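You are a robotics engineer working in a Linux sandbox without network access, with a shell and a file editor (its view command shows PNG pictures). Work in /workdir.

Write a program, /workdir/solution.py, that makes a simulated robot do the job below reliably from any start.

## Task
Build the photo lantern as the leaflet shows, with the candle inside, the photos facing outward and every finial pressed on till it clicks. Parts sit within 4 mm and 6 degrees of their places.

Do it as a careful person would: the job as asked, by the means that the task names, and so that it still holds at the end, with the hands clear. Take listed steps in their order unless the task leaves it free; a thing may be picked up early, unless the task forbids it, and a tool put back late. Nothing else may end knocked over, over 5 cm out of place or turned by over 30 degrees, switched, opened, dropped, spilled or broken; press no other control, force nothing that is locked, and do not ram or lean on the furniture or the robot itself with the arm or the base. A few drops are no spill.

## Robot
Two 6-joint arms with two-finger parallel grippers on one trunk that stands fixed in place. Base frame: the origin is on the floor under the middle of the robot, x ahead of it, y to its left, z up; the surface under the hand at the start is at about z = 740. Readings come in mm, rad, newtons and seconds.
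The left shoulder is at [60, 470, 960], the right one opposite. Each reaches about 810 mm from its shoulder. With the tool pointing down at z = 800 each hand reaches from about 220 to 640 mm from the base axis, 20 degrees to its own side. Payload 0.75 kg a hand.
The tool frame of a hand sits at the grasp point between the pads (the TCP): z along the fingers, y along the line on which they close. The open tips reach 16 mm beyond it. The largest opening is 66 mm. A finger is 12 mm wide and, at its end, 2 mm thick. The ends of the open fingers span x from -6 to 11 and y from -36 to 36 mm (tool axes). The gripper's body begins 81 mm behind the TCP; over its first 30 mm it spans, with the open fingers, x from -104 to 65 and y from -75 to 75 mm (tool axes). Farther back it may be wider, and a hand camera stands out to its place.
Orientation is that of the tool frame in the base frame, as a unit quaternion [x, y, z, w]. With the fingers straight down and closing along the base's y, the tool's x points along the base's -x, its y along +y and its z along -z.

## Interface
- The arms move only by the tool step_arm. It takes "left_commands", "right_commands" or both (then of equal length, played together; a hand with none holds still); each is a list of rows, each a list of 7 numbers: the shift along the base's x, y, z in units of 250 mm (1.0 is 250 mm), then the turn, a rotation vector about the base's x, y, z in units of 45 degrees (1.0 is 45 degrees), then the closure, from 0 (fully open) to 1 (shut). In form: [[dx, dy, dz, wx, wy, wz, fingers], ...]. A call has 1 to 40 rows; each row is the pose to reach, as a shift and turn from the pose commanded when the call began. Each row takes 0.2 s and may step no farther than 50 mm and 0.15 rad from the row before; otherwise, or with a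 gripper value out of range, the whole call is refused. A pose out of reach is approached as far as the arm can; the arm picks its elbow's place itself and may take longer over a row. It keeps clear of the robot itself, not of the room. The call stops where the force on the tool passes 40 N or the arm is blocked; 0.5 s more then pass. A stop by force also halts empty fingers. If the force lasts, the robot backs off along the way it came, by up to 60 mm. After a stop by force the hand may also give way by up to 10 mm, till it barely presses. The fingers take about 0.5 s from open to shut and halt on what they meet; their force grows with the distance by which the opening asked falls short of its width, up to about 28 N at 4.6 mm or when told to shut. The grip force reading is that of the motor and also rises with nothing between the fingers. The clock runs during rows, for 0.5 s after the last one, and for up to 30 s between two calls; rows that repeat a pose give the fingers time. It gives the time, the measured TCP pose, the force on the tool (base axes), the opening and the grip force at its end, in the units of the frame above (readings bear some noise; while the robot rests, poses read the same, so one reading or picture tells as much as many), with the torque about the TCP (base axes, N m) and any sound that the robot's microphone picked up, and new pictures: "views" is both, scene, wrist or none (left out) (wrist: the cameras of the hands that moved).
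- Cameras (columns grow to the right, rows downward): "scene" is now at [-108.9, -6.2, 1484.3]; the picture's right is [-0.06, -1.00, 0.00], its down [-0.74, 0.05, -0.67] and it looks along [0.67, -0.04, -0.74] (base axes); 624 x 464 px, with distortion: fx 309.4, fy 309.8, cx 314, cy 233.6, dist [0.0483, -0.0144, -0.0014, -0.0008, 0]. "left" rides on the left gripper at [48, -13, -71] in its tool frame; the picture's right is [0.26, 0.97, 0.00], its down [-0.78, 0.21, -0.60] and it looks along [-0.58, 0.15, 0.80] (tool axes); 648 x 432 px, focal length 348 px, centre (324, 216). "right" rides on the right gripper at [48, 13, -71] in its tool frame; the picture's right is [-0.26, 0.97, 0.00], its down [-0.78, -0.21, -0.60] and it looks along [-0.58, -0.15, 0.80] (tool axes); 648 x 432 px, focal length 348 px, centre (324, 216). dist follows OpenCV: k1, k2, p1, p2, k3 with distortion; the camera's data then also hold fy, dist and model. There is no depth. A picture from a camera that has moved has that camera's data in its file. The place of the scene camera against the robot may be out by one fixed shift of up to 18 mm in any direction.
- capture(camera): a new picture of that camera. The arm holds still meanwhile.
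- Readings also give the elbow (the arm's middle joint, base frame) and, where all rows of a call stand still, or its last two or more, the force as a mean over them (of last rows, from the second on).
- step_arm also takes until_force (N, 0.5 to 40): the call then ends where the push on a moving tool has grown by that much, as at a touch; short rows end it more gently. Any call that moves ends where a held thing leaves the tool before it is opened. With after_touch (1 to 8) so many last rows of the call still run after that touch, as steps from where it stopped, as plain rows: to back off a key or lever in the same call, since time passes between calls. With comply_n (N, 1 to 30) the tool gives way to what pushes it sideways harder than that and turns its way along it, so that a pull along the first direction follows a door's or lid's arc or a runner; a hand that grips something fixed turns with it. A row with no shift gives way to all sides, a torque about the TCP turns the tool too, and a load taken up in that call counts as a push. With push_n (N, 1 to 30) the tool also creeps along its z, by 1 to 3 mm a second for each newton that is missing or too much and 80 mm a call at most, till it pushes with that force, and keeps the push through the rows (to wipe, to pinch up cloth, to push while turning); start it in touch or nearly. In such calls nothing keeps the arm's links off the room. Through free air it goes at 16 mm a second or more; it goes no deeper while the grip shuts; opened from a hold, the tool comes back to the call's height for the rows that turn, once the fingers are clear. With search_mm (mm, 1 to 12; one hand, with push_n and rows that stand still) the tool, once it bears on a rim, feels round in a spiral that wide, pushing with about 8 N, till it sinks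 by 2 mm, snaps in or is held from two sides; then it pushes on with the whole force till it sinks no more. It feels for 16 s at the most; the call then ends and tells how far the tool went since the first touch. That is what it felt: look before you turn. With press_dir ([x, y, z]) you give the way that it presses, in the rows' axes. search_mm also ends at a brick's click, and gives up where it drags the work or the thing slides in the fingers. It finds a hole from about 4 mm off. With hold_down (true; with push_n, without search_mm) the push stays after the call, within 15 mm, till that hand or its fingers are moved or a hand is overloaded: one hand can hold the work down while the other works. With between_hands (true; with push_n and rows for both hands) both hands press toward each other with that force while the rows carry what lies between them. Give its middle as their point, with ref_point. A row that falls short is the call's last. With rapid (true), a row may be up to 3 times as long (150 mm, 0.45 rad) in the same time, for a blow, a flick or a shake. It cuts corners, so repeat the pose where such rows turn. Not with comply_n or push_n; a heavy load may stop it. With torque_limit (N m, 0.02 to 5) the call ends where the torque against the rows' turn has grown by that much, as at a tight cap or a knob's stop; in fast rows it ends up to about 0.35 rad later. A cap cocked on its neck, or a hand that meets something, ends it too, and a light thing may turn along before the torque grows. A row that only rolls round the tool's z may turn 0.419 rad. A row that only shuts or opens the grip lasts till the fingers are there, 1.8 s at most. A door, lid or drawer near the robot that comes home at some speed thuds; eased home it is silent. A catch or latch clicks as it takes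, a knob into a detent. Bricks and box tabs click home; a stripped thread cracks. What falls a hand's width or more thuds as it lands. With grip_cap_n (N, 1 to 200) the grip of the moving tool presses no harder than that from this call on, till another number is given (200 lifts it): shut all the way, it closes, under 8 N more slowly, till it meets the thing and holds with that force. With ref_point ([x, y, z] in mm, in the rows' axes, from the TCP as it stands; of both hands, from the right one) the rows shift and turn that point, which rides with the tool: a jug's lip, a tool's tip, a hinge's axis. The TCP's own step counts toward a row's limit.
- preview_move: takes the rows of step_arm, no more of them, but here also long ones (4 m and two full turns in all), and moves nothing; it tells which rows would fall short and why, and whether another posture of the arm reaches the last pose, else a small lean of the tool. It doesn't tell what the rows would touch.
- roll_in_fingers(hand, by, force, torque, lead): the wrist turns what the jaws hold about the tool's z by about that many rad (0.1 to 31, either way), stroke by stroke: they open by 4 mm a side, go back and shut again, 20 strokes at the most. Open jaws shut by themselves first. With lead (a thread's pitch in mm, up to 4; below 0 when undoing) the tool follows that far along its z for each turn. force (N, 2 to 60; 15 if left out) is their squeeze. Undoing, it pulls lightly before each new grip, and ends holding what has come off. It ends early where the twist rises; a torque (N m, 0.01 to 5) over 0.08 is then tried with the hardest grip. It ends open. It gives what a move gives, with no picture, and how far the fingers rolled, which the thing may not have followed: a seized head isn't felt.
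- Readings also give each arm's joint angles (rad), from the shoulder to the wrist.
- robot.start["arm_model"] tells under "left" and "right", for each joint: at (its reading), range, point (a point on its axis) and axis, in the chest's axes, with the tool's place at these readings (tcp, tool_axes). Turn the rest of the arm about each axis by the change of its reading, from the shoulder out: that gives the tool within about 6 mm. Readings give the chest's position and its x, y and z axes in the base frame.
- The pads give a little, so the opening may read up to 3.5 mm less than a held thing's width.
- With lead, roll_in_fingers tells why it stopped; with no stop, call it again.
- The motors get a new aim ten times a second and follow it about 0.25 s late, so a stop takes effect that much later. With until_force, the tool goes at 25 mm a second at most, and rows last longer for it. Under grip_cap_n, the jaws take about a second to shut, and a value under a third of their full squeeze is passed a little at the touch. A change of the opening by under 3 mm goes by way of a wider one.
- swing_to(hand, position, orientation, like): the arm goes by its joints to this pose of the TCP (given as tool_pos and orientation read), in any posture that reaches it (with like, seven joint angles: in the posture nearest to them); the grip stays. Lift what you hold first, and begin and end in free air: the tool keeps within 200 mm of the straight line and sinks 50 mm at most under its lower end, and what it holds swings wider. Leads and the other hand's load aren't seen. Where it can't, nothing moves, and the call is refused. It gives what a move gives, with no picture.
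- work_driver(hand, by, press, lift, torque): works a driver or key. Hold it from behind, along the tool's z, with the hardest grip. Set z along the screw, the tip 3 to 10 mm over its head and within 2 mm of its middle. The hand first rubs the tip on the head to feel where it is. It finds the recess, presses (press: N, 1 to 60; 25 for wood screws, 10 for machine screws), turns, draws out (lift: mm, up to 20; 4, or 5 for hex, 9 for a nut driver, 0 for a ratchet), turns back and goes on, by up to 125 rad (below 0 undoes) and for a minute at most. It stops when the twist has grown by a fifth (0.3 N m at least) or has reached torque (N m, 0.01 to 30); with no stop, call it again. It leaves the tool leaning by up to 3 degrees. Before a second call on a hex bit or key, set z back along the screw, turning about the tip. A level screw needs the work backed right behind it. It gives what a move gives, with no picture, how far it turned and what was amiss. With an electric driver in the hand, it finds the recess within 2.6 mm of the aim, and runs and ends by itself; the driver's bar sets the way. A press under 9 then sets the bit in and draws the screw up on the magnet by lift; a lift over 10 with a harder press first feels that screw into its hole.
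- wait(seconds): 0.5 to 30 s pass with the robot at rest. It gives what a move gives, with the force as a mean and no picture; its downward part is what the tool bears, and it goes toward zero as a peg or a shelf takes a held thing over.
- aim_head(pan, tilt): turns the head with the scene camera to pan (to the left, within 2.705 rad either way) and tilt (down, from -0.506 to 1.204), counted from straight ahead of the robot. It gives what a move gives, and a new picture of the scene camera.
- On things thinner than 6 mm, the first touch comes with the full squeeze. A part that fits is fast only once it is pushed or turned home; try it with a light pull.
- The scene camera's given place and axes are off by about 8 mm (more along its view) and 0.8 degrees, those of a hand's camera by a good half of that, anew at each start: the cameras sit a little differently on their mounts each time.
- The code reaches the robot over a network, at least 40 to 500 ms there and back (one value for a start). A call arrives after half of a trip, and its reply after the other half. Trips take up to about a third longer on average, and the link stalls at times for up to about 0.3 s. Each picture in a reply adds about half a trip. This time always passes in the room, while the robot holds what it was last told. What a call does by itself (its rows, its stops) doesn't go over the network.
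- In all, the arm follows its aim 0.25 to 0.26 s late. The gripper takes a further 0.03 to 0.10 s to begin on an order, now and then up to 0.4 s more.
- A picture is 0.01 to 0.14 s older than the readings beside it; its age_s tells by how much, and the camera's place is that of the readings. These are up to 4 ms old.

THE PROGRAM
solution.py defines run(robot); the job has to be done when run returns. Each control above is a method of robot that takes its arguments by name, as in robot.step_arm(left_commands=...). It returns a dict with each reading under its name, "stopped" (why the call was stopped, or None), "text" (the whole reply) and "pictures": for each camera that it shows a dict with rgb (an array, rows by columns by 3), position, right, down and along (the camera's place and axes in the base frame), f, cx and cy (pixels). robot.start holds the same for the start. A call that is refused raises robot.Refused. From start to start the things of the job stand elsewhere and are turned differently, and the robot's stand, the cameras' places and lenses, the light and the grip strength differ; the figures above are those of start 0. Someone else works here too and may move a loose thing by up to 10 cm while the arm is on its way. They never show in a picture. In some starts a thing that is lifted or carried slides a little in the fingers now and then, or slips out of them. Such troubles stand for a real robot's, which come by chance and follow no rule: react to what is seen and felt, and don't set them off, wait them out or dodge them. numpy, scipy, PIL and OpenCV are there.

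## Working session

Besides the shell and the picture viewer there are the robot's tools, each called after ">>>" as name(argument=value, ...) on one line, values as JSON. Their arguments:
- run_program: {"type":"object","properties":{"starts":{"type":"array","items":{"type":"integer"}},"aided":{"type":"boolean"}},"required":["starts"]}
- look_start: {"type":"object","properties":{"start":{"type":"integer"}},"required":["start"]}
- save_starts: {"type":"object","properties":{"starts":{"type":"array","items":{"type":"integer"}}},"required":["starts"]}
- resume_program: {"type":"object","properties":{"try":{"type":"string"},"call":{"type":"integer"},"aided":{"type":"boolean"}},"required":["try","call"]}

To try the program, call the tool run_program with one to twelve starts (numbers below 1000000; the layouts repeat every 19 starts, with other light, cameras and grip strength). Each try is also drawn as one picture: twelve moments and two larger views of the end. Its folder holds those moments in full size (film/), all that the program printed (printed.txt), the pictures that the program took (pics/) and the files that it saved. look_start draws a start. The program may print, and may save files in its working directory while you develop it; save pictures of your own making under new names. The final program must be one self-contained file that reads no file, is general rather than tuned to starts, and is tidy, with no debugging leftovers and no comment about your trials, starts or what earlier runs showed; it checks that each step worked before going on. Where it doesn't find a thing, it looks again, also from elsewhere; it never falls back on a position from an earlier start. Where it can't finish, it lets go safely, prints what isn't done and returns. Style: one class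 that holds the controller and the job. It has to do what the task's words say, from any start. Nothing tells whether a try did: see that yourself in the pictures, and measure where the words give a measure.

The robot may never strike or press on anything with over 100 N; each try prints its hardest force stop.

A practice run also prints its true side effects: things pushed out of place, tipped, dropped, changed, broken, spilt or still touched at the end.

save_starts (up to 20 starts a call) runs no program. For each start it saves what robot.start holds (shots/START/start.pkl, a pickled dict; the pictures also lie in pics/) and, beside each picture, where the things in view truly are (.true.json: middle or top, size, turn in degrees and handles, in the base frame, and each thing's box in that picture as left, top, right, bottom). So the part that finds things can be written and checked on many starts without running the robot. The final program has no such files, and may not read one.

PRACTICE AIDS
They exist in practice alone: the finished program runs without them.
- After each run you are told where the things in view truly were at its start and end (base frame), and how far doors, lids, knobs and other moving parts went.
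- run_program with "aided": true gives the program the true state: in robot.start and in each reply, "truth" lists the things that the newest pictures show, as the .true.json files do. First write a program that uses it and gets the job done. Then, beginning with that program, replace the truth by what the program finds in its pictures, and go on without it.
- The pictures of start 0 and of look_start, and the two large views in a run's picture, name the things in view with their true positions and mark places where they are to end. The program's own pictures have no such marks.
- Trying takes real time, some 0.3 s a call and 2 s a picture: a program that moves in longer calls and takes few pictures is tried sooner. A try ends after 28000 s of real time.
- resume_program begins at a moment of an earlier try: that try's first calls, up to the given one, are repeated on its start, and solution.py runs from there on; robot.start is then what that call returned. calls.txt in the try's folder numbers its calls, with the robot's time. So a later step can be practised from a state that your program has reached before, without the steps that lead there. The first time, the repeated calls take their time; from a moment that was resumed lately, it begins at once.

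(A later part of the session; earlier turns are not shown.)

```bash
cd /workdir && sed -n 272,378p src/60_job.py
```

```text
                way = np.linspace(place(self.expected(self.base)), way[-1], 3)
        for arm in self.arms:
            self.learn_arm(arm, self.base, 4 if arm.calibrated else 7)
            if not arm.calibrated:
                raise RuntimeError(f"the {arm.name} hand's camera did not find the base")
        self.work_spot, self.first_heading = way[-1], yaw(self.base.pose)

    def slide_base(self, way):
        """Drags the base by the fingertips, set into its recess."""
        opening, plans = 22, []
        for arm, tilt, swing in product(self.arms, (0, 8, 16, 24, 32), (0, 20, -20, 40, -40)):
            if arm.calibrated:
                effort = self.judge(arm, opening, [self.base])
                attitude = pointing(place(CANDLE_SEAT), bearing(arm.name, way[-1]) + swing * DEG, tilt * DEG) @ shift(-3, 0, -17.5)
                plans.append((max(effort(shift(spot) @ attitude) for spot in way) + tilt / 10, arm, attitude))
        cost, arm, attitude = min(plans, key=lambda plan: plan[0])
        if cost == np.inf:
            raise RuntimeError("the base is out of reach")
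        self.make_way(arm)
        self.set_fingers(arm, opening)
        self.travel(arm, raised(shift(place(self.base.pose)) @ attitude, 60))
        if not self.find(self.snap(arm), self.base, 15):
            raise RuntimeError("the base is not where it was")
        start = place(self.base.pose)
        depth = (start[2] - TABLE - 1) * UP
        self.glide(arm, raised(shift(start) @ attitude, 12), 20)
        self.glide(arm, raised(shift(start) @ attitude, -1), 4, -1.5 * UP)
        for before, spot in zip((start, way[len(way) // 2]), (way[len(way) // 2], way[-1])):
            along = (spot - before) / np.linalg.norm(spot - before)
            self.glide(arm, shift(spot + depth + 9 * along) @ attitude, 8, 3.5 * along - 1.5 * UP)
        self.glide(arm, shift(way[-1] + 3 * UP) @ attitude, 10, GENTLY)
        self.glide(arm, raised(tool_of(arm), 60), 14)
        self.base.spot += 1
        self.settle(self.base, shift(way[-1]) @ turn_z(yaw(self.base.pose)))
        self.locate(arm, self.base)

    # ------------------------------------------------------------ pillars, candle and top

    def free_seats(self, seats, arm):
        """The seats that no part has taken, the farthest from an arm first."""
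        return sorted((seat for seat in seats if not any(part.goal is seat and self.is_home(part) for part in self.parts)),
                      key=lambda seat: -apart(shoulder(arm.name), place(self.base.pose @ seat)))

    def set_pillar(self):
        """Sets the nearest pillar of the rack into the farthest free hole."""
        pillars = sorted(self.family(self.pillar_rack)[1:], key=lambda part: apart(shoulder("left"), place(part.pose)))
        arm = self.fetch(pillars, self.free_seats(PILLAR_SEATS, self.left), PILLAR_GRIP, [self.left], 45)
        self.sink_in(arm, self.base, HOLE_DEPTH, (0.7, 0.4), (1.2, 1.0), 0.8 * DEG, 1)
        self.seat(arm, 0)

    def set_candle(self):
        """Sets the candle into the recess, from a spot near an arm if it stands too far for an upright hand."""
        upright = SimpleNamespace(**{**vars(CANDLE_GRIP), "tilts": CANDLE_GRIP.tilts[:5]})
        self.search(self.candle)
        if self.candle.grasp is None and not self.ready(self.candle, upright, self.expected(self.base) @ CANDLE_SEAT):
            self.put_aside(self.candle, CANDLE_GRIP, [LANTERN + place(self.base.pose)])
        arm = self.fetch([self.candle], [CANDLE_SEAT], upright, None, 25)
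        self.sink_in(arm, self.base, RECESS_DEPTH, (0.7, 0.4), (1.0, 0.8), 1.0 * DEG, 2)
        self.seat(arm, 0)

    def set_top(self):
        """Lowers the top onto the six pins."""
        arm, pin = self.left, PILLAR_LENGTH - PILLAR_SHOULDER
        if not arm.held and not self.top.holder:
            self.locate(arm, self.base)
        self.fetch([self.top], [TOP_SEAT], KNOB_GRIP, [arm], 40)
        goal = levelled(self.base.pose) @ TOP_SEAT
        self.travel(arm, self.holding_at(arm, raised(goal, pin + 20)))
        if not self.see_held(arm, self.snap(arm)):
            raise RuntimeError("the top is not seen in the fingers")
        self.hover(arm, raised(goal, pin + 6), 0.45 * DEG)
        if not self.feel_for(arm, place(self.top.grasp), raised(goal, pin), odds(1.5, 1.5), (1.8, 1.8), 9, 4.5, 4):
            self.glide(arm, raised(tool_of(arm), 20), 8, GENTLY)
            self.put_back(arm)
            raise RuntimeError("the top did not go onto the pins")
        self.seat(arm, 4)

    # ------------------------------------------------------------ slides

    def turn_lantern(self, heading):
        """Turns the lantern on the table by its knob, bearing down on it so that the top is not lifted."""
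        arm = self.left
        for _ in range(5):
            angle = wrap(heading - yaw(self.base.pose))
            if abs(angle) < 7 * DEG:
                return
            if self.top.seen_by is None:
                self.locate(arm, self.top)
            angle, top = np.clip(angle, -80 * DEG, 80 * DEG), self.expected(self.top)
            effort, plans = self.judge(arm, KNOB_GRIP.opening, [self.top], lift=40), []
            for tilt in KNOB_GRIP.tilts:
                grasp = grasp_of(KNOB_GRIP, tilt)
                for tools in zip(*(tool_poses(self.top, top @ turn_z(angle * share), grasp) for share in (0, 0.5, 1))):
                    cost = max(map(effort, tools)) + tilt / 12
                    plans.append(SimpleNamespace(cost=cost, arm=arm, grasp=grasp, tool=tools[0], grip=KNOB_GRIP))
            plan = min(plans, key=lambda plan: plan.cost)
            if plan.cost == np.inf:
                raise RuntimeError("the lantern's knob is out of reach")
            self.take_hold(self.top, plan)
            top, start, slack = levelled(self.top.pose), tool_of(arm), np.sign(angle) * 5 * DEG
            drift = np.clip((self.work_spot - place(top)) * (1, 1, 0), -4 * abs(angle), 4 * abs(angle))
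            self.glide(arm, shift(drift) @ top @ turn_z(angle + slack) @ inverse(top) @ start, 16, -2.5 * UP)
            self.relax(arm)
            self.settle(self.top, levelled(tool_of(arm) @ inverse(start) @ top) @ turn_z(-slack))
            self.set_fingers(arm, KNOB_GRIP.opening)
            self.glide(arm, raised(tool_of(arm), 45), 14)
            if not self.find(self.snap(arm), self.top, 12):
```

```bash
cd /workdir && cat src/40_control.py
```

```text
# ---------------------------------------------------------------- the job

def new_part(name, model, holder=None, seat=None):
    """A part stands free at its pose, or has a seat in a holder, or is held with a grasp (its pose in the tool)."""
    return SimpleNamespace(name=name, model=model, pose=None, holder=holder, seat=seat, grasp=None, grip=None,
                           goal=None, end=None, seen_by=None, spot=0, origin=None, clicked=False)


def new_grip(width, opening, height, reach, tilts, spin=0.0, drop=0.0, back=0.0, short=0.0, rock=0.6, swivel=2.0):
    """A way to hold a part: the pads lie at a height on it, reach beyond the TCP, and the tool leans by one of tilts.

    For each degree beyond the first tilt they lie lower by drop, so that the hand's camera still sees the part's foot,
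    and nearer to the arm by back. The fingers bring the part to its goal, or to short above it.
    It can tip between the pads by about rock degrees, and turn about their axis by about swivel.
    """
    return SimpleNamespace(width=width, opening=opening, height=height, reach=reach, tilts=tilts, spin=spin, drop=drop, back=back,
                           short=short, rock=rock, swivel=swivel)


GENTLY = np.zeros(3)
PILLAR_GRIP = new_grip(12, 27, 80, 4, (10, 6, 14, 18, 22, 26, 30), drop=1.5)
CANDLE_GRIP = new_grip(41, 57, CANDLE_BODY - 9, 9, (5, 0, 10, 15, 22, 30, 38, 45, 52))
KNOB_GRIP = new_grip(38, 56, TOP_HEIGHT + 11, 9, (0, 5, 10, 15))
SLIDE_GRIP = new_grip(8, 22, SLIDE_LENGTH - 6, 3, (18, 14, 22, 26, 30, 34, 38, 41, 44, 47, 50, 53), np.pi, drop=0.1, short=12, rock=2.0)
TAB_GRIP = new_grip(8, 22, SLIDE_LENGTH - 4, 10, SLIDE_GRIP.tilts, np.pi, back=0.4)
FINIAL_GRIP = new_grip(18, 30, 10, 11, (20, 10, 0, 28, 35, 42, 46, 50, 52), drop=-0.05, back=0.05, swivel=0.3)


def grasp_of(grip, tilt):
    """The pose of a held part in the tool frame."""
    pads = grip.height * UP - (grip.drop * UP + grip.back * level(grip.spin)) * max(0, tilt - grip.tilts[0])
    return inverse(pointing(pads, grip.spin, tilt * DEG) @ shift(-PAD_MIDDLE, 0, -grip.reach))


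SPOTS = np.stack(np.meshgrid(*[np.arange(-8, 8.1, 0.2)] * 2), -1)


def odds(*doubt):
    """How likely a hole is to lie at each of the spots round where it is expected."""
    distance = ((SPOTS / doubt) ** 2).sum(2)
    return np.exp(-distance / 2) + 0.02 * np.exp(-distance / 12.5)


def turned_alike(part, pose):
    """The poses in which a part looks as it does in this one."""
    return [pose @ turn_z(2 * np.pi * k / part.model.symmetry) for k in range(part.model.symmetry)]


def tool_poses(part, pose, grasp):
    return [alike @ inverse(grasp) for alike in turned_alike(part, pose)]


def nearest(poses, pose):
    return min(poses, key=lambda other: np.linalg.norm(gap(pose, other)[3:]))


class LanternBuilder:
    """Drives the two arms, keeps track of the parts and builds the lantern."""

    def __init__(self, robot):
        self.robot, self.snapped = robot, 0
        self.left, self.right = self.arms = [
            SimpleNamespace(name=hand, errors=np.zeros(15), skew=np.zeros(3), skews=[], way=np.zeros(6), closure=0.0,
                            held=None, parked=False, calibrated=False) for hand in SIDE]
        self.note(robot.start)
        for arm in self.arms:
            self.note_picture(arm, robot.start["pictures"][arm.name])
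            arm.aim = arm.joints + sag(arm.joints)[0]
        self.base, self.top, self.candle = new_part("base", BASE), new_part("top", TOP), new_part("candle", CANDLE)
        self.leaflet = new_part("leaflet", LEAFLET)
        self.pillar_rack, self.slide_rack = new_part("pillar rack", PILLAR_RACK), new_part("slide rack", SLIDE_RACK)
        self.pillars = [new_part(f"pillar {k + 1}", PILLAR, self.pillar_rack, seat) for k, seat in enumerate(PILLAR_PLACES)]
        self.slides = [new_part(f"slide {k + 1}", ANY_SLIDE, self.slide_rack, seat) for k, seat in enumerate(SLIDE_PLACES)]
        self.finials = [new_part(f"finial {k + 1}", FINIAL) for k in range(6)]
        self.parts = [self.base, self.top, self.candle, self.leaflet, self.pillar_rack, self.slide_rack,
                      *self.pillars, *self.slides, *self.finials]
        self.sightings, self.empty_spots = [], []
        self.scene_shift = np.zeros(3)
        self.mat = self.work_spot = self.first_heading = None
        self.oriented = False

    # ------------------------------------------------------------ moving

    def note(self, reply):
        """Takes in the arms' readings."""
        for arm in self.arms:
            arm.reading = shift(reply[arm.name + "_tool_pos"])
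            arm.reading[:3, :3] = Rotation.from_quat(reply[arm.name + "_orientation"]).as_matrix()
            arm.joints = backward(arm.name, shift(arm.skew) @ arm.reading)
            arm.opening = reply[arm.name + "_opening"]
            if arm.held:
                arm.held.pose = tool_of(arm) @ arm.held.grasp
        self.listen(reply)

    def listen(self, reply):
        """Counts the finials that are fast: one snaps as it clicks on, and pops as it comes loose."""
        heard = str(reply.get("heard"))
        clicks = heard.count("snap") + heard.count("click")
        self.snapped += clicks - heard.count("pop")
        for arm in self.arms:
            if arm.held and clicks:
                arm.held.clicked = True

    def note_picture(self, arm, picture):
        """Takes in a hand camera's place, which is finer than the tool's reading and shows how far that is off."""
        tool = given_pose(picture) @ inverse(MOUNTS[arm.name])
        arm.skews.append(place(tool) - place(arm.reading))
        arm.skew, arm.joints = np.median(arm.skews, 0), backward(arm.name, tool)

    def command(self, arm, aims):
        """Orders the joints to one aim after another; returns why the arm stopped short, if it did."""
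        arm.parked = False
        first = gap(forward(arm.name, arm.aim), forward(arm.name, aims[0]))
        count = int(max(np.linalg.norm(first[:3]) / 40, np.linalg.norm(first[3:]) / 0.12))
        aims = [arm.aim + (aims[0] - arm.aim) * (k + 1) / (count + 1) for k in range(count)] + list(aims)
        for batch in np.array_split(aims, range(len(aims) % 28 or 28, len(aims), 28)):
            steps = [gap(forward(arm.name, arm.aim), forward(arm.name, aim)) for aim in batch]
            rows = [[*map(float, step / np.repeat([250, 45 * DEG], 3)), arm.closure] for step in steps]
            self.reply = self.robot.step_arm(**{arm.name + "_commands": rows})
            self.note(self.reply)
            arm.aim = batch[-1].copy()
            trouble = self.reply["stopped"] or next((key for key in self.reply if "out of reach" in key), None)
            if trouble:
                arm.aim, arm.way = arm.joints + sag(arm.joints)[0], np.zeros(6)
            if arm.held and arm.opening < arm.held.grip.width - 4.5:
                self.lose(arm)
            if trouble:
                return trouble
        return None

    def lose(self, arm):
        """Opens the fingers that a part has slipped from; it is taken to be where it came from, at its goal or on the table."""
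        part, (holder, pose) = arm.held, arm.held.origin
        arm.held = part.grasp = part.seen_by = None
        if part.goal is not None and apart(place(part.pose), place(self.base.pose @ part.goal)) < 15:
            part.holder, part.seat = self.base, part.goal.copy()
        elif apart(place(part.pose), place(pose)) < 25:
            part.holder, part.pose = holder, pose
        part.pose = self.expected(part)
        self.set_fingers(arm, part.grip.opening)
        raise RuntimeError(f"the {part.name} slipped out of the fingers")

    def drive(self, arm, path, force=None):
        """Follows joint angles, leading each joint by its sag. With a force, the fingertips push so hard on the way.

        Without one, the way is through free air, and the arm learns from its miss.
        """
        aims, start, last = [], arm.joints, arm.joints
        for joints in path:
            arm.way = np.clip(arm.way + (joints - last) / 1e-3, -1, 1)
            weight, friction = sag(joints)
            aims.append(joints + weight + arm.way * friction + (0 if force is None else strain(arm.name, joints, 12 * UP, force)))
            last = joints
        trouble = self.command(arm, aims)
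        if force is None:
            if trouble:
                raise RuntimeError(f"the {arm.name} arm was stopped on its way ({trouble})")
            arm.aim -= 0.6 * (np.abs(last - start) > 0.015) * np.clip(last - arm.joints, -0.02, 0.02)

    def glide(self, arm, goal, pace=25.0, force=None):
        """Moves the tool in a straight line, by about pace a row."""
        self.drive(arm, paced(arm, straight(arm, tool_of(arm), goal, pace)), force)

    def travel(self, arm, goal):
        """Moves the tool to a pose by the lowest way that is clear of everything."""
        start, points = tool_of(arm), self.body(arm, loaded=True)
        wide, tight = self.ground(16), self.ground(2)
        ways = []
        for height in np.arange(min(start[2, 3], goal[2, 3]), max(start[2, 3], goal[2, 3], 1110), 20.0):
            up = straight(arm, start, raised(start, max(height - start[2, 3], 0)))
            down = straight(arm, raised(goal, max(height - goal[2, 3], 0)), goal)
            across = [up[-1] + (down[0] - up[-1]) * share for share in np.linspace(0, 1, 30)]
            room = min([headroom(wide, carry(tool_of(arm, joints), points)) - 12 for joints in across]
                       + [headroom(tight, carry(tool_of(arm, joints), points)) + 5 for joints in up[1:] + down[:-1]])
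            ways.append((room, up + down))
            if room > 0:
                break
        self.drive(arm, paced(arm, max(ways, key=lambda way: way[0])[1]))

    def park(self, arm):
        """Takes an arm out of the other's way and out of the head's view."""
        if not arm.parked:
            self.travel(arm, pointing(shoulder(arm.name) + (240, 0, 120), 0, 0))
            arm.parked = True

    def nearest_arm(self, pose):
        return min(self.arms, key=lambda arm: apart(shoulder(arm.name), place(pose)))

    def make_way(self, arm):
        self.park(self.right if arm is self.left else self.left)

    def align(self, arm, goal, within=0.8, angle=0.4 * DEG, tries=3):
        """Brings the tool closely to a pose: every joint steps back, upward, and comes in again from the same side."""
        for _ in range(tries):
            miss = gap(tool_of(arm), goal)
            if np.linalg.norm(miss[:3]) < within and np.linalg.norm(miss[3:]) < angle:
                return
            end = joints_for(arm, goal)
            back = joints_for(arm, raised(goal, 7)) - end
            back = np.where(back > 0, 1, -1) * np.maximum(np.abs(back), 0.016)
            back[[0, 3, 5]] = -0.012, 0.02, 0.02
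            self.drive(arm, [end + back * share for share in (1, 1, 0.7, 0.45, 0.25, 0.1, 0.03, 0, 0)], GENTLY)
            arm.aim -= 0.6 * np.clip(end - arm.joints, -0.02, 0.02)

    def land(self, arm, point, goal, swing=0.012):
        """With the wrist still, brings a point of the tool to a goal from above and from one side; returns where it is."""
        joints = arm.joints.copy()
        for _ in range(3):
            moves = np.linalg.inv(slopes(arm.name, joints + arm.errors[:6], point)[:, :3])
            joints[:3] += moves @ (goal - carry(tool_of(arm, joints), point))
        down = moves @ -UP
        weight, friction = (share[:3] for share in sag(joints))
        side = 1.0 if swing else np.clip((joints[0] - arm.joints[0]) / 1e-3, -1, 1)
        way = np.r_[side, np.sign(down[1:])]
        rows = [(7, 1, -1)] * 4 + [(6, 0.6, 1), (4.8, 0.33, 1), (3.6, 0.16, 1), (2.4, 0.06, 1), (1.3, 0, 1), (0.5, 0, 1)] + [(0, 0, 1)] * 2
        aims = [np.r_[joints[:3] + weight - down * height - (swing * back, 0, 0) + way * friction * (sign if swing else 1, sign, sign),
                      arm.aim[3:]] for height, back, sign in rows]
        aims[0][0] = aims[1][0] = arm.aim[0]
        if not self.command(arm, aims):
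            arm.way[:3] = way
            arm.aim[:3] -= 0.35 * np.clip(joints - arm.joints, -0.008, 0.008)[:3] * (swing > 0, 1, 1)
        return carry(tool_of(arm), point)

    def descend(self, arm, point, depth):
        """Goes on straight down after a landing, with the waist at rest; returns where the point got to."""
        down = np.r_[np.linalg.solve(slopes(arm.name, arm.joints + arm.errors[:6], point)[:, :3], -UP), 0, 0, 0]
        start = arm.aim - np.eye(6)[0] * arm.way * sag(arm.joints)[1]
        arm.way[0] = 0
        self.command(arm, [start + down * sunk_by for sunk_by in np.r_[np.arange(1.0, depth, 1.3), depth, depth]])
        return carry(tool_of(arm), point)

    def stir(self, arm, pose, radius):
        """Moves the tool in small circles about a pose while it presses lightly, to free what sticks."""
        circle = [shift(radius * level(angle)) @ pose for angle in np.arange(0, 4 * np.pi, SIXTH / 2)]
        self.drive(arm, [joints_for(arm, step) for step in (*circle, pose, pose)], -radius * UP)

    def feel_for(self, arm, point, mouth, chance, catch, depth, sure, taps, swing=0.012):
        """Taps by a depth where a hole most likely is, till a point of the tool sinks in by sure.

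        A tap finds the hole from as far as catch, along mouth's x and y; one that fails lowers the chance there.
        """
        for _ in range(taps):
            gain = cv2.GaussianBlur(chance, (0, 0), catch[0] / 0.3, sigmaY=catch[1] / 0.3)
            spot = SPOTS.reshape(-1, 2)[gain.argmax()]
            for least in (0.7, 0.7, 0.6, 0.45, 0.3, 0.0):
                landing = carry(inverse(mouth), self.land(arm, point, carry(mouth, (*spot, 2.5)), swing))
                if gain.flat[np.linalg.norm(SPOTS - landing[:2], axis=2).argmin()] >= least * gain.max():
                    break
            sunk_by = -carry(inverse(mouth), self.descend(arm, point, landing[2] + depth))[2]
            if 0.2 * depth < sunk_by < sure:
                sunk_by = -carry(inverse(mouth), self.descend(arm, point, depth))[2]
            if 0.4 * depth < sunk_by < sure:
                self.stir(arm, shift(carry(mouth, (0, 0, -sure - 3)) - carry(tool_of(arm), point)) @ tool_of(arm), 1.5)
                sunk_by = -carry(inverse(mouth) @ tool_of(arm), point)[2]
            if sunk_by >= sure:
                return True
            chance *= 1 - 0.8 * np.exp(-(((SPOTS - landing[:2]) / catch) ** 2).sum(2) ** 2)
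        return False

    def relax(self, arm):
        """Lets the joints stand without pressing on anything."""
        arm.way = np.zeros(6)
        self.command(arm, [arm.joints + sag(arm.joints)[0]] * 2)

    def set_fingers(self, arm, opening):
        arm.closure = float(np.clip(1 - opening / OPENING, 0, 1))
        parked = arm.parked
        self.command(arm, [arm.aim] * 2)
        arm.parked = parked

    # ------------------------------------------------------------ choosing poses

    def solids(self, skip=()):
        return [corners for part in self.parts if part.pose is not None and part.grasp is None and part not in skip
                for corners in solids_of(part.model, part.pose)]

    def ground(self, margin, skip=(), extra=()):
        return height_map(self.solids(skip) + list(extra), margin)

    def body(self, arm, opening=None, loaded=False):
        """Points on a hand, and on what it holds, in its tool frame."""
        points = hand_points(arm.name, max(arm.opening, OPENING * (1 - arm.closure)) if opening is None else opening)
        return np.concatenate([points, carry(arm.held.grasp, bulk(arm.held.model))]) if loaded and arm.held else points

    def judge(self, arm, opening, skip=(), extra=(), margins=(3, 10), lift=25.0, care=0.0):
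        """A function that tells how awkward a tool pose is: infinite if out of reach or if the hand hits something.

        Care counts against a stretched arm, whose moves are less exact.
        """
        points = self.body(arm, opening)
        tight, wide = (self.ground(margin, skip, extra) for margin in margins)

        def effort(pose):
            q = joints_for(arm, pose)
            if not reachable(arm, q) or joints_for(arm, raised(pose, lift))[2] < 0.38:
                return np.inf
            world = carry(pose, points)
            if headroom(tight, world) < 0.5:
                return np.inf
            return (abs(q[3]) + 0.35 * abs(q[5]) + 2 * max(0, 0.95 - q[2]) + 2 * max(0, 0.7 - q[4])
                    + 20 * max(0, 0.62 - q[2]) + 40 * max(0, q[1] - 1.17) + care * max(0, 1.2 - q[2]) + 0.8 * (headroom(wide, world) < 0.5))
        return effort

    def viewpoints(self, arm, part, distances, tilts, swings, rolls=(0,), margin=24, point=None, extra=()):
        """The clear poses from which a hand's camera has a part between the fingers, the easiest first."""
        effort = self.judge(arm, OPENING, (), extra, (margin, margin + 10), 0)
        others = self.ground(6, self.family(part))
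        if point is None:
            point = carry(part.pose, (0, 0, part.model.solids[0][:, 2].max() * (1.0 if part.model.rims is not None else 0.5)))
            point[2] += 25 * (part in (self.pillar_rack, self.slide_rack))
        sight, poses = np.array([0, -0.253, 0.967]), []
        for distance, tilt, swing, roll in product(distances, tilts, swings, rolls):
            attitude = pointing((0, 0, 0), bearing(arm.name, point) + swing * DEG, tilt * DEG, roll * DEG)
            camera = attitude @ true_mount(arm.name, arm.errors)
            pose = shift(point - carry(camera, sight * distance)) @ attitude
            cost = effort(pose) + (distance - distances[0]) / 60 + abs(tilt - tilts[0]) / 25
            if cost < np.inf and effort(raised(pose, -15)) < np.inf:
                ray = carry(pose @ true_mount(arm.name, arm.errors), np.outer(np.arange(0, distance, 5), sight))
                poses.append((cost + 4 * (headroom(others, ray) < 0), pose))
        return [pose for _, pose in sorted(poses, key=lambda entry: entry[0])]

    def easiest(self, effort, part, pose, grasp):
        """The least effort with which a part can be held at a pose, however turned, and the tool's pose for it.

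        The hand's camera should not look along the row of pillars, in which it can't tell one from the next.
        """
        in_row = part.holder is self.pillar_rack and apart(place(pose), place(part.pose)) < 5
        return min(((effort(tool) + 3 * (in_row and abs(np.sin(yaw(tool) - yaw(part.holder.pose))) < 0.35), tool)
                    for tool in tool_poses(part, pose, grasp)), key=lambda entry: entry[0])

    def plan(self, arms, part, grip, goal=None, extra=(), lift=25.0):
        """The arm, the grasp and the tool pose with which a part is best taken, and brought to a goal; or None.

        The extra solids stand at the goal or, without one, at the part.
        """
        plans = []
        for arm in arms:
            effort = self.judge(arm, grip.opening, [part], extra if goal is None else ())
            at_goal = self.judge(arm, grip.opening, [part], extra, (1, 8), lift - grip.short, 4.0)
            for tilt in grip.tilts:
                grasp = grasp_of(grip, tilt)
                cost, tool = self.easiest(effort, part, self.expected(part), grasp)
                more, end = (0.0, None) if cost == np.inf or goal is None else self.easiest(at_goal, part, raised(goal, grip.short), grasp)
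                cost += more + abs(tilt - grip.tilts[0]) / 12 + 0.5 * ((part.holder or part).seen_by != arm.name)
                plans.append(SimpleNamespace(cost=cost, arm=arm, grasp=grasp, tool=tool, end=end, grip=grip))
        best = min(plans, key=lambda plan: plan.cost)
        return best if best.cost < np.inf else None
```

```bash
cd /workdir && cat src/50_looking.py
```

```text
    # ------------------------------------------------------------ keeping track of the parts

    def family(self, part):
        return [part] + [other for other in self.parts if other.holder is part]

    def is_home(self, part):
        return part.holder is self.base and part.seat is part.goal

    def expected(self, part):
        """Where a part should be: upright on the table, or in its seat."""
        return levelled(part.pose, TABLE) if part.holder is None else self.expected(part.holder) @ part.seat

    def settle(self, part, pose, seen_by=None):
        """Notes where a part is; what sits in it goes along, and so does the lantern under its seated top."""
        if part is self.top and self.is_home(part):
            self.settle(self.base, pose @ inverse(TOP_SEAT))
        part.pose, part.seen_by = pose, seen_by
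        for other in self.family(part)[1:]:
            other.pose = pose @ other.seat

    def note_seat(self, part, pose, home):
        """Notes that a part sits at its goal in the lantern, or else how it stands there."""
        part.seat = part.goal if home else inverse(self.base.pose) @ pose
        part.pose = self.base.pose @ part.seat

    def visible(self, part):
        """A part's model without what is sunk into its holder."""
        if part in self.slides and part.holder is self.base:
            return shape(part.model.colour, part.model.solids[1])
        return sunk(part.model, RACK_HEIGHT - 6) if part.holder and part.seat[2, 3] < 10 else part.model

    def group(self, part):
        """The models by which a part is known, with their poses in its frame."""
        if part in (self.pillar_rack, self.slide_rack):
            return [(part.model, np.eye(4))] * 3 + [(self.visible(other), other.seat) for other in self.family(part)[1:]]
        return alone(self.visible(part))

    def blind(self, view, part, pose=None):
        """The pixels in which other things may stand before a part, if it is at a pose with all that is joined to it."""
        plate, eye = part.model.rims is not None, place(view.pose)
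        floor = part.pose[2, 3] + (part.model.rims[0, 0, 2] + 1 if plate else 3)
        reach = apart(eye, place(part.pose)) + (PLATE_RADIUS if plate else 0)
        joined = [] if pose is None else self.family(part.holder or part)
        others = [solids_of(other.model, pose @ inverse(part.pose) @ other.pose if other in joined else other.pose)
                  for other in self.parts
                  if other.pose is not None and other is not part and other is not part.holder and (plate or other.holder is not part)]
        return cover(view, [np.maximum(corners, (-np.inf, -np.inf, floor)) for solids in others for corners in solids
                            if corners[:, 2].max() > floor and apart(eye, corners.mean(0)) < reach])

    def capture(self, camera):
        reply = self.robot.capture(camera=camera)
        self.listen(reply)
        return reply["pictures"][camera]

    def snap(self, arm):
        """A view from a hand's camera."""
        picture = self.capture(arm.name)
        self.note_picture(arm, picture)
        tool = tool_of(arm)
        view = make_view(picture, tool @ true_mount(arm.name, arm.errors))
        view.hidden = cover(view, [carry(tool, finger(arm.opening, side)) for side in (1, -1)], 2 if arm.calibrated else 15)
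        view.hand = arm.name
        return view

    def find(self, view, part, span):
        """Looks for a part within a span of where it should be, notes its pose and tells whether it was there."""
        guess, hidden, model = self.expected(part), self.blind(view, part), self.visible(part)
        if model.rims is not None:
            doubt = spread([span / 3, span / 3, 1.2], [0.25, 0.25, min(span / 4, 9)])
            start = find_plate(view, model, guess, doubt, hidden).pose
            found = fit(view, model, guess, doubt, self.blind(view, part, start), start, (3, 2, 1.5))
            there = is_sure(found)
        else:
            group, rack = self.group(part), part in (self.pillar_rack, self.slide_rack)
            for step in (6.0, 2.0)[span < 12:]:
                turns = np.arange(-3, 4) * step / 3 * DEG if rack else (0.0,)
                guess = best_match(view, group, poses_around(guess, span, step, turns), hidden, step + 1)[0]
                span = 6
            if rack:
                hidden = cover(view, [corners for other, seat in group[3:] for corners in solids_of(other, guess @ seat)], 4) | hidden
            leans = (2.0, 0.3, 1.0) if part in self.slides else (0.6, 0.6, 0.01) if part in self.pillars else (0.1, 0.1, 2.0 if rack else 0.01)
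            found = fit(view, model, guess, spread([3, 3, 1], leans, guess), hidden)
            there = found.share > (0.65 if part in self.pillars else 0.5) and found.count >= 12
        if there:
            self.settle(part, found.pose, view.hand)
        return there

    def see_held(self, arm, *views):
        """Measures how a part lies between the pads, where it can slide and swivel; only two views tell how it tips."""
        part, grip, tool = arm.held, arm.held.grip, tool_of(arm)
        guess, pads = tool @ part.grasp, tool @ shift(PAD_MIDDLE, 0, grip.reach)
        rocks = np.linspace(-1.5, 1.5, 5) * grip.rock if len(views) > 1 else [0]
        doubt = spread([2, 0.5, 2], [grip.rock if len(views) > 1 else 0.6, grip.swivel, 0.6], guess, place(guess) - place(pads))
        found = fit_all(views, part.model, guess, doubt)
        if found.share < 0.8:
            turns = [turn(guess[:3, :3] @ (rock * DEG, swivel * DEG, 0)) @ pads
                     for rock in rocks for swivel in np.linspace(-7.5, 7.5, 21) * grip.swivel]
            spots = carry(pads, [(x, 0, z) for x in np.arange(-8, 9, 2.0) for z in np.arange(-6, 19, 2.0)])
            slips = poses_at(spots, turns) @ inverse(pads) @ guess
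            start = slips[sum(match(view, alone(part.model), slips, None, 3) for view in views).argmax()]
            slipped = fit_all(views, part.model, start, doubt)
            found = slipped if slipped.share > found.share + 0.1 else found
        if found.share > 0.5:
            part.pose, part.grasp = found.pose, inverse(tool) @ found.pose
        return found.share > 0.5

    def see_foot(self, arm, view):
        """Measures where the held pillar's foot is; it mirrors what lies round it, so only its edge tells."""
        pillar, tool = arm.held, tool_of(arm)
        if np.isnan(sample(view.light, project(view, place(pillar.pose) + 7 * tool[:3, 0]))):
            return True
        pivot = shift(carry(pillar.pose, PILLAR_SHOULDER * UP))
        starts = [pivot @ turn(tool[:3, 1] * angle) @ inverse(pivot) @ pillar.pose for angle in np.arange(-5, 5.1, 0.2) * DEG]
        start = max(starts, key=lambda pose: contrast(view, PILLAR, pose, 2))
        found = fit(view, PILLAR, start, spread([0.5, 0.5, 2], [0.6, 2, 0.6], tool), reaches=(3, 2, 1.5, 1.5))
        pillar.pose, pillar.grasp = found.pose, inverse(tool) @ found.pose
        return found.share > 0.6 and found.agree[found.points[:, 2] < 2].mean() > 0.7

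    def note_found(self, part, found, least):
        """Takes the best candidate that a part can be, if its place isn't known or is far from there."""
        racks = [rack for rack in (self.pillar_rack, self.slide_rack) if rack is not part and rack.pose is not None]
        poses = [pose for pose, score in found if score > least and all(apart(place(pose), place(rack.pose)) > 45 for rack in racks)
                 and (part.pose is None or apart(place(pose), place(part.pose)) < 140)]
        if poses and part.grasp is None:
            if part.pose is None:
                self.settle(part, poses[0])
            elif apart(place(part.pose), place(poses[0])) > 25:
                self.settle(part, nearest(turned_alike(part, poses[0]), part.pose))

    def spot_small_parts(self, view):
        loose = [part for part in (self.candle, *self.finials) if part.holder is None and part.grasp is None]
        if self.candle in loose:
            self.note_found(self.candle, candidates(view, self.mat, alone(CANDLE), (0.0,), 1, 40, cover(view, self.solids(loose), 0)), 0.25)
        flame = [] if self.candle.pose is None else [carry(self.candle.pose, lathe([(12, 40), (12, CANDLE_LENGTH + 4)]))]
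        hidden = cover(view, self.solids([part for part in loose if part is not self.candle]) + flame, 0)
        self.note_finials([pose for pose, score in candidates(view, self.mat, alone(FINIAL), (0.0,), 7, 25, hidden)
                           if score > 0.3 and all(apart(place(pose), spot) > 15 for spot in self.empty_spots)])

    def survey(self):
        """Finds with the head's camera where the things stand that aren't known or have been moved."""
        for arm in self.arms:
            self.park(arm)
        if self.mat is None:
            self.robot.aim_head(pan=0.0, tilt=0.85)
        picture = self.capture("scene")
        view = make_view(picture, shift(self.scene_shift) @ given_pose(picture))
        self.mat = mat_outline(view)
        self.note_found(self.leaflet, candidates(view, self.mat, alone(LEAFLET), np.arange(-25, 26, 5) * DEG, 1, 60), 0.15)
        for rack in (self.pillar_rack, self.slide_rack):
            if len(self.family(rack)) > 1:
                self.note_found(rack, candidates(view, self.mat, self.group(rack), np.arange(-135, -44, 6) * DEG, 3, 150), 0.11)
        turns = np.arange(0, 60, 10) * DEG
        if self.top.holder:
            self.note_found(self.base, candidates(view, self.mat, [(brim(TOP), TOP_SEAT)], turns, 1, 150), 0.3)
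        else:
            plates = [entry for entry in candidates(view, self.mat, alone(brim(BASE)), turns, 2, 150) if entry[1] > 0.25]
            plates.sort(key=lambda entry: -is_thick(view, entry[0]))
            self.note_found(self.base, plates[:1], 0.25)
            self.note_found(self.top, [best_match(view, alone(brim(TOP)), poses_around(pose, 30, 3), None, 1.2) for pose, _ in plates[1:]], 0.25)
        self.spot_small_parts(view)
        for slide in self.slides:
            if slide.model is ANY_SLIDE and slide.pose is not None:
                spots = project(view, carry(slide.pose, filled((-20, 20), (0, 0), (102, 122), 4)))
                slide.model = SLIDES[max(SLIDES, key=lambda colour: sample(likeness(view, colour), spots, 0).mean())]

    def search(self, part):
        """Looks for a small part that the head can't see, with the hands' cameras from all over the table."""
        for x, y in product((600, 400), (330, -330, 110, -110, 550, -550)):
            arm, point = self.left if y > 0 else self.right, np.array([x, y, TABLE])
            poses = self.viewpoints(arm, self.leaflet, (330, 380), (0, 10, 20), (0, 25, -25), point=point)
            if poses and part.pose is None:
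                self.make_way(arm)
                self.travel(arm, poses[0])
                self.spot_small_parts(self.snap(arm))
        if part.pose is None:
            raise RuntimeError(f"the {part.name} is nowhere to be seen")

    def note_finials(self, poses):
        """Gives each finial seen anew to one whose place isn't known, or else to the nearest one that wasn't seen."""
        spare = [part for part in self.finials if part.holder is None and part.grasp is None]
        new = []
        for pose in poses:
            same = [part for part in self.finials if part.pose is not None and apart(place(part.pose), place(pose)) < 22]
            spare = [part for part in spare if part not in same[:1]]
            new += [] if same else [pose]
        for pose in new[:len(spare)]:
            part = min(spare, key=lambda part: 120 if part.pose is None else apart(place(part.pose), place(pose)))
            spare.remove(part)
            self.settle(part, pose)

    def locate(self, arm, part):
        """Finds a part with a hand's camera, from elsewhere if need be; a small one that isn't there counts as lost."""
        self.make_way(arm)
        small = part in (self.candle, *self.finials)
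        near = 170 if small else 215 if part.model.rims is not None else 250
        poses = self.viewpoints(arm, part, near + np.array([0, 40, 80, 130]), (5, -8, 15, 25, 35), (0, 25, -25, 50, -50))
        if not arm.held:
            self.set_fingers(arm, OPENING)
        for _ in range(2):
            if not poses:
                break
            self.travel(arm, poses[0])
            view = self.snap(arm)
            if self.find(view, part, 36) or self.find(view, part, 110):
                return
            poses = [pose for pose in poses if np.linalg.norm(gap(pose, poses[0])[3:]) > 20 * DEG]
        if small:
            self.empty_spots.append(place(part.pose))
            part.pose = None
        raise RuntimeError(f"the {part.name} is not where it was")

    def inspect(self, arm, part):
        """Sees how a part stands at its goal, from where the hand is or from elsewhere; returns by how much it is too high."""
        model, plate = self.visible(part), self.top if part in (*self.slides, *self.finials) else self.base
        for look in range(3):
            if look:
                poses = self.viewpoints(arm, part, (150, 190, 230), (20, 10, 30, 40), (25 * (-1) ** look, 0), margin=16)
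                self.travel(arm, poses[0] if poses else raised(tool_of(arm), 30))
            view = self.snap(arm)
            self.find(view, plate, 6)
            guess, hidden = self.base.pose @ part.goal, self.blind(view, part)
            for sway, leans in ((0.5, [0.0]), (4.0, [0.0, 4 * DEG, 8 * DEG]))[:1 + (look > 0)]:
                spots = poses_around(guess, 2 * sway, 2, lifts=np.arange(-2, 18, 1.5))[:, :3, 3]
                attitudes = [turn(level(k * SIXTH) * angle) @ guess for angle in leans for k in range(6 if angle else 1)]
                start = best_match(view, alone(model), poses_at(spots, attitudes), hidden, 3)[0]
                found = fit(view, model, guess, spread([sway, sway, 6], 1.4 * sway), hidden, start)
                if found.share > 0.65 and found.count >= 15:
                    miss = gap(guess, found.pose)
                    self.note_seat(part, found.pose, np.hypot(*miss[:2]) < 3 and miss[2] < 2.8 and np.hypot(*miss[3:5]) < 4 * DEG)
                    return miss[2]
        part.holder, part.pose = None, levelled(part.pose, TABLE)
        raise RuntimeError(f"the {part.name} is not seen in its place")

    def learn_arm(self, arm, plate, count):
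        """Looks at a plate from several postures, to learn how the arm and its camera truly stand."""
        poses = self.viewpoints(arm, plate, (215, 255), (5, -10, 18, 30), (0, 35, -35, 60, -60), (0, 70, -70), 30)
        if len(poses) < 2 * count:
            return
        self.make_way(arm)
        self.set_fingers(arm, OPENING)
        options, taken = [joints_for(arm, pose) for pose in poses], [s.joints for s in self.sightings if s.hand == arm.name]
        for _ in range(count):
            novelty = [min([np.linalg.norm((joints - other) * (1, 1, 0.5, 1.5, 1.5, 0.7)) for other in taken] + [2])
                       - 0.5 * rank / len(options) - 0.4 * abs(joints[3]) for rank, joints in enumerate(options)]
            self.travel(arm, tool_of(arm, options.pop(int(np.argmax(novelty)))))
            taken.append(arm.joints)
            self.sight(arm, plate)
        arm.calibrated = sum(s.hand == arm.name for s in self.sightings) >= 4

    def sight(self, arm, plate):
        """Adds a plate's pose in one picture to what is known about an arm's errors."""
        view, own = self.snap(arm), sum(s.hand == arm.name for s in self.sightings)
        guess = self.expected(plate)
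        doubt = spread([28, 28, 20], [6, 6, 9]) if own == 0 or not plate.seen_by else spread([14, 14, 10], [3, 3, 4])
        found = find_plate(view, plate.model, guess, doubt, self.blind(view, plate))
        if found.share < 0.55 or found.count < 150:
            return
        if own > 2 and apart(place(found.pose), place(guess)) > 12:
            plate.spot += 1
        self.sightings.append(SimpleNamespace(hand=arm.name, joints=arm.joints, plate=inverse(view.pose) @ found.pose,
                                              doubt=found.doubt, spot=(plate.name, plate.spot), height=TABLE))
        errors = calibrate(self.sightings, {other.name: other.errors for other in self.arms})[0]
        for other in self.arms:
            other.errors = errors[other.name]
        self.settle(plate, levelled(tool_of(arm) @ true_mount(arm.name, arm.errors) @ self.sightings[-1].plate, TABLE), arm.name)
```

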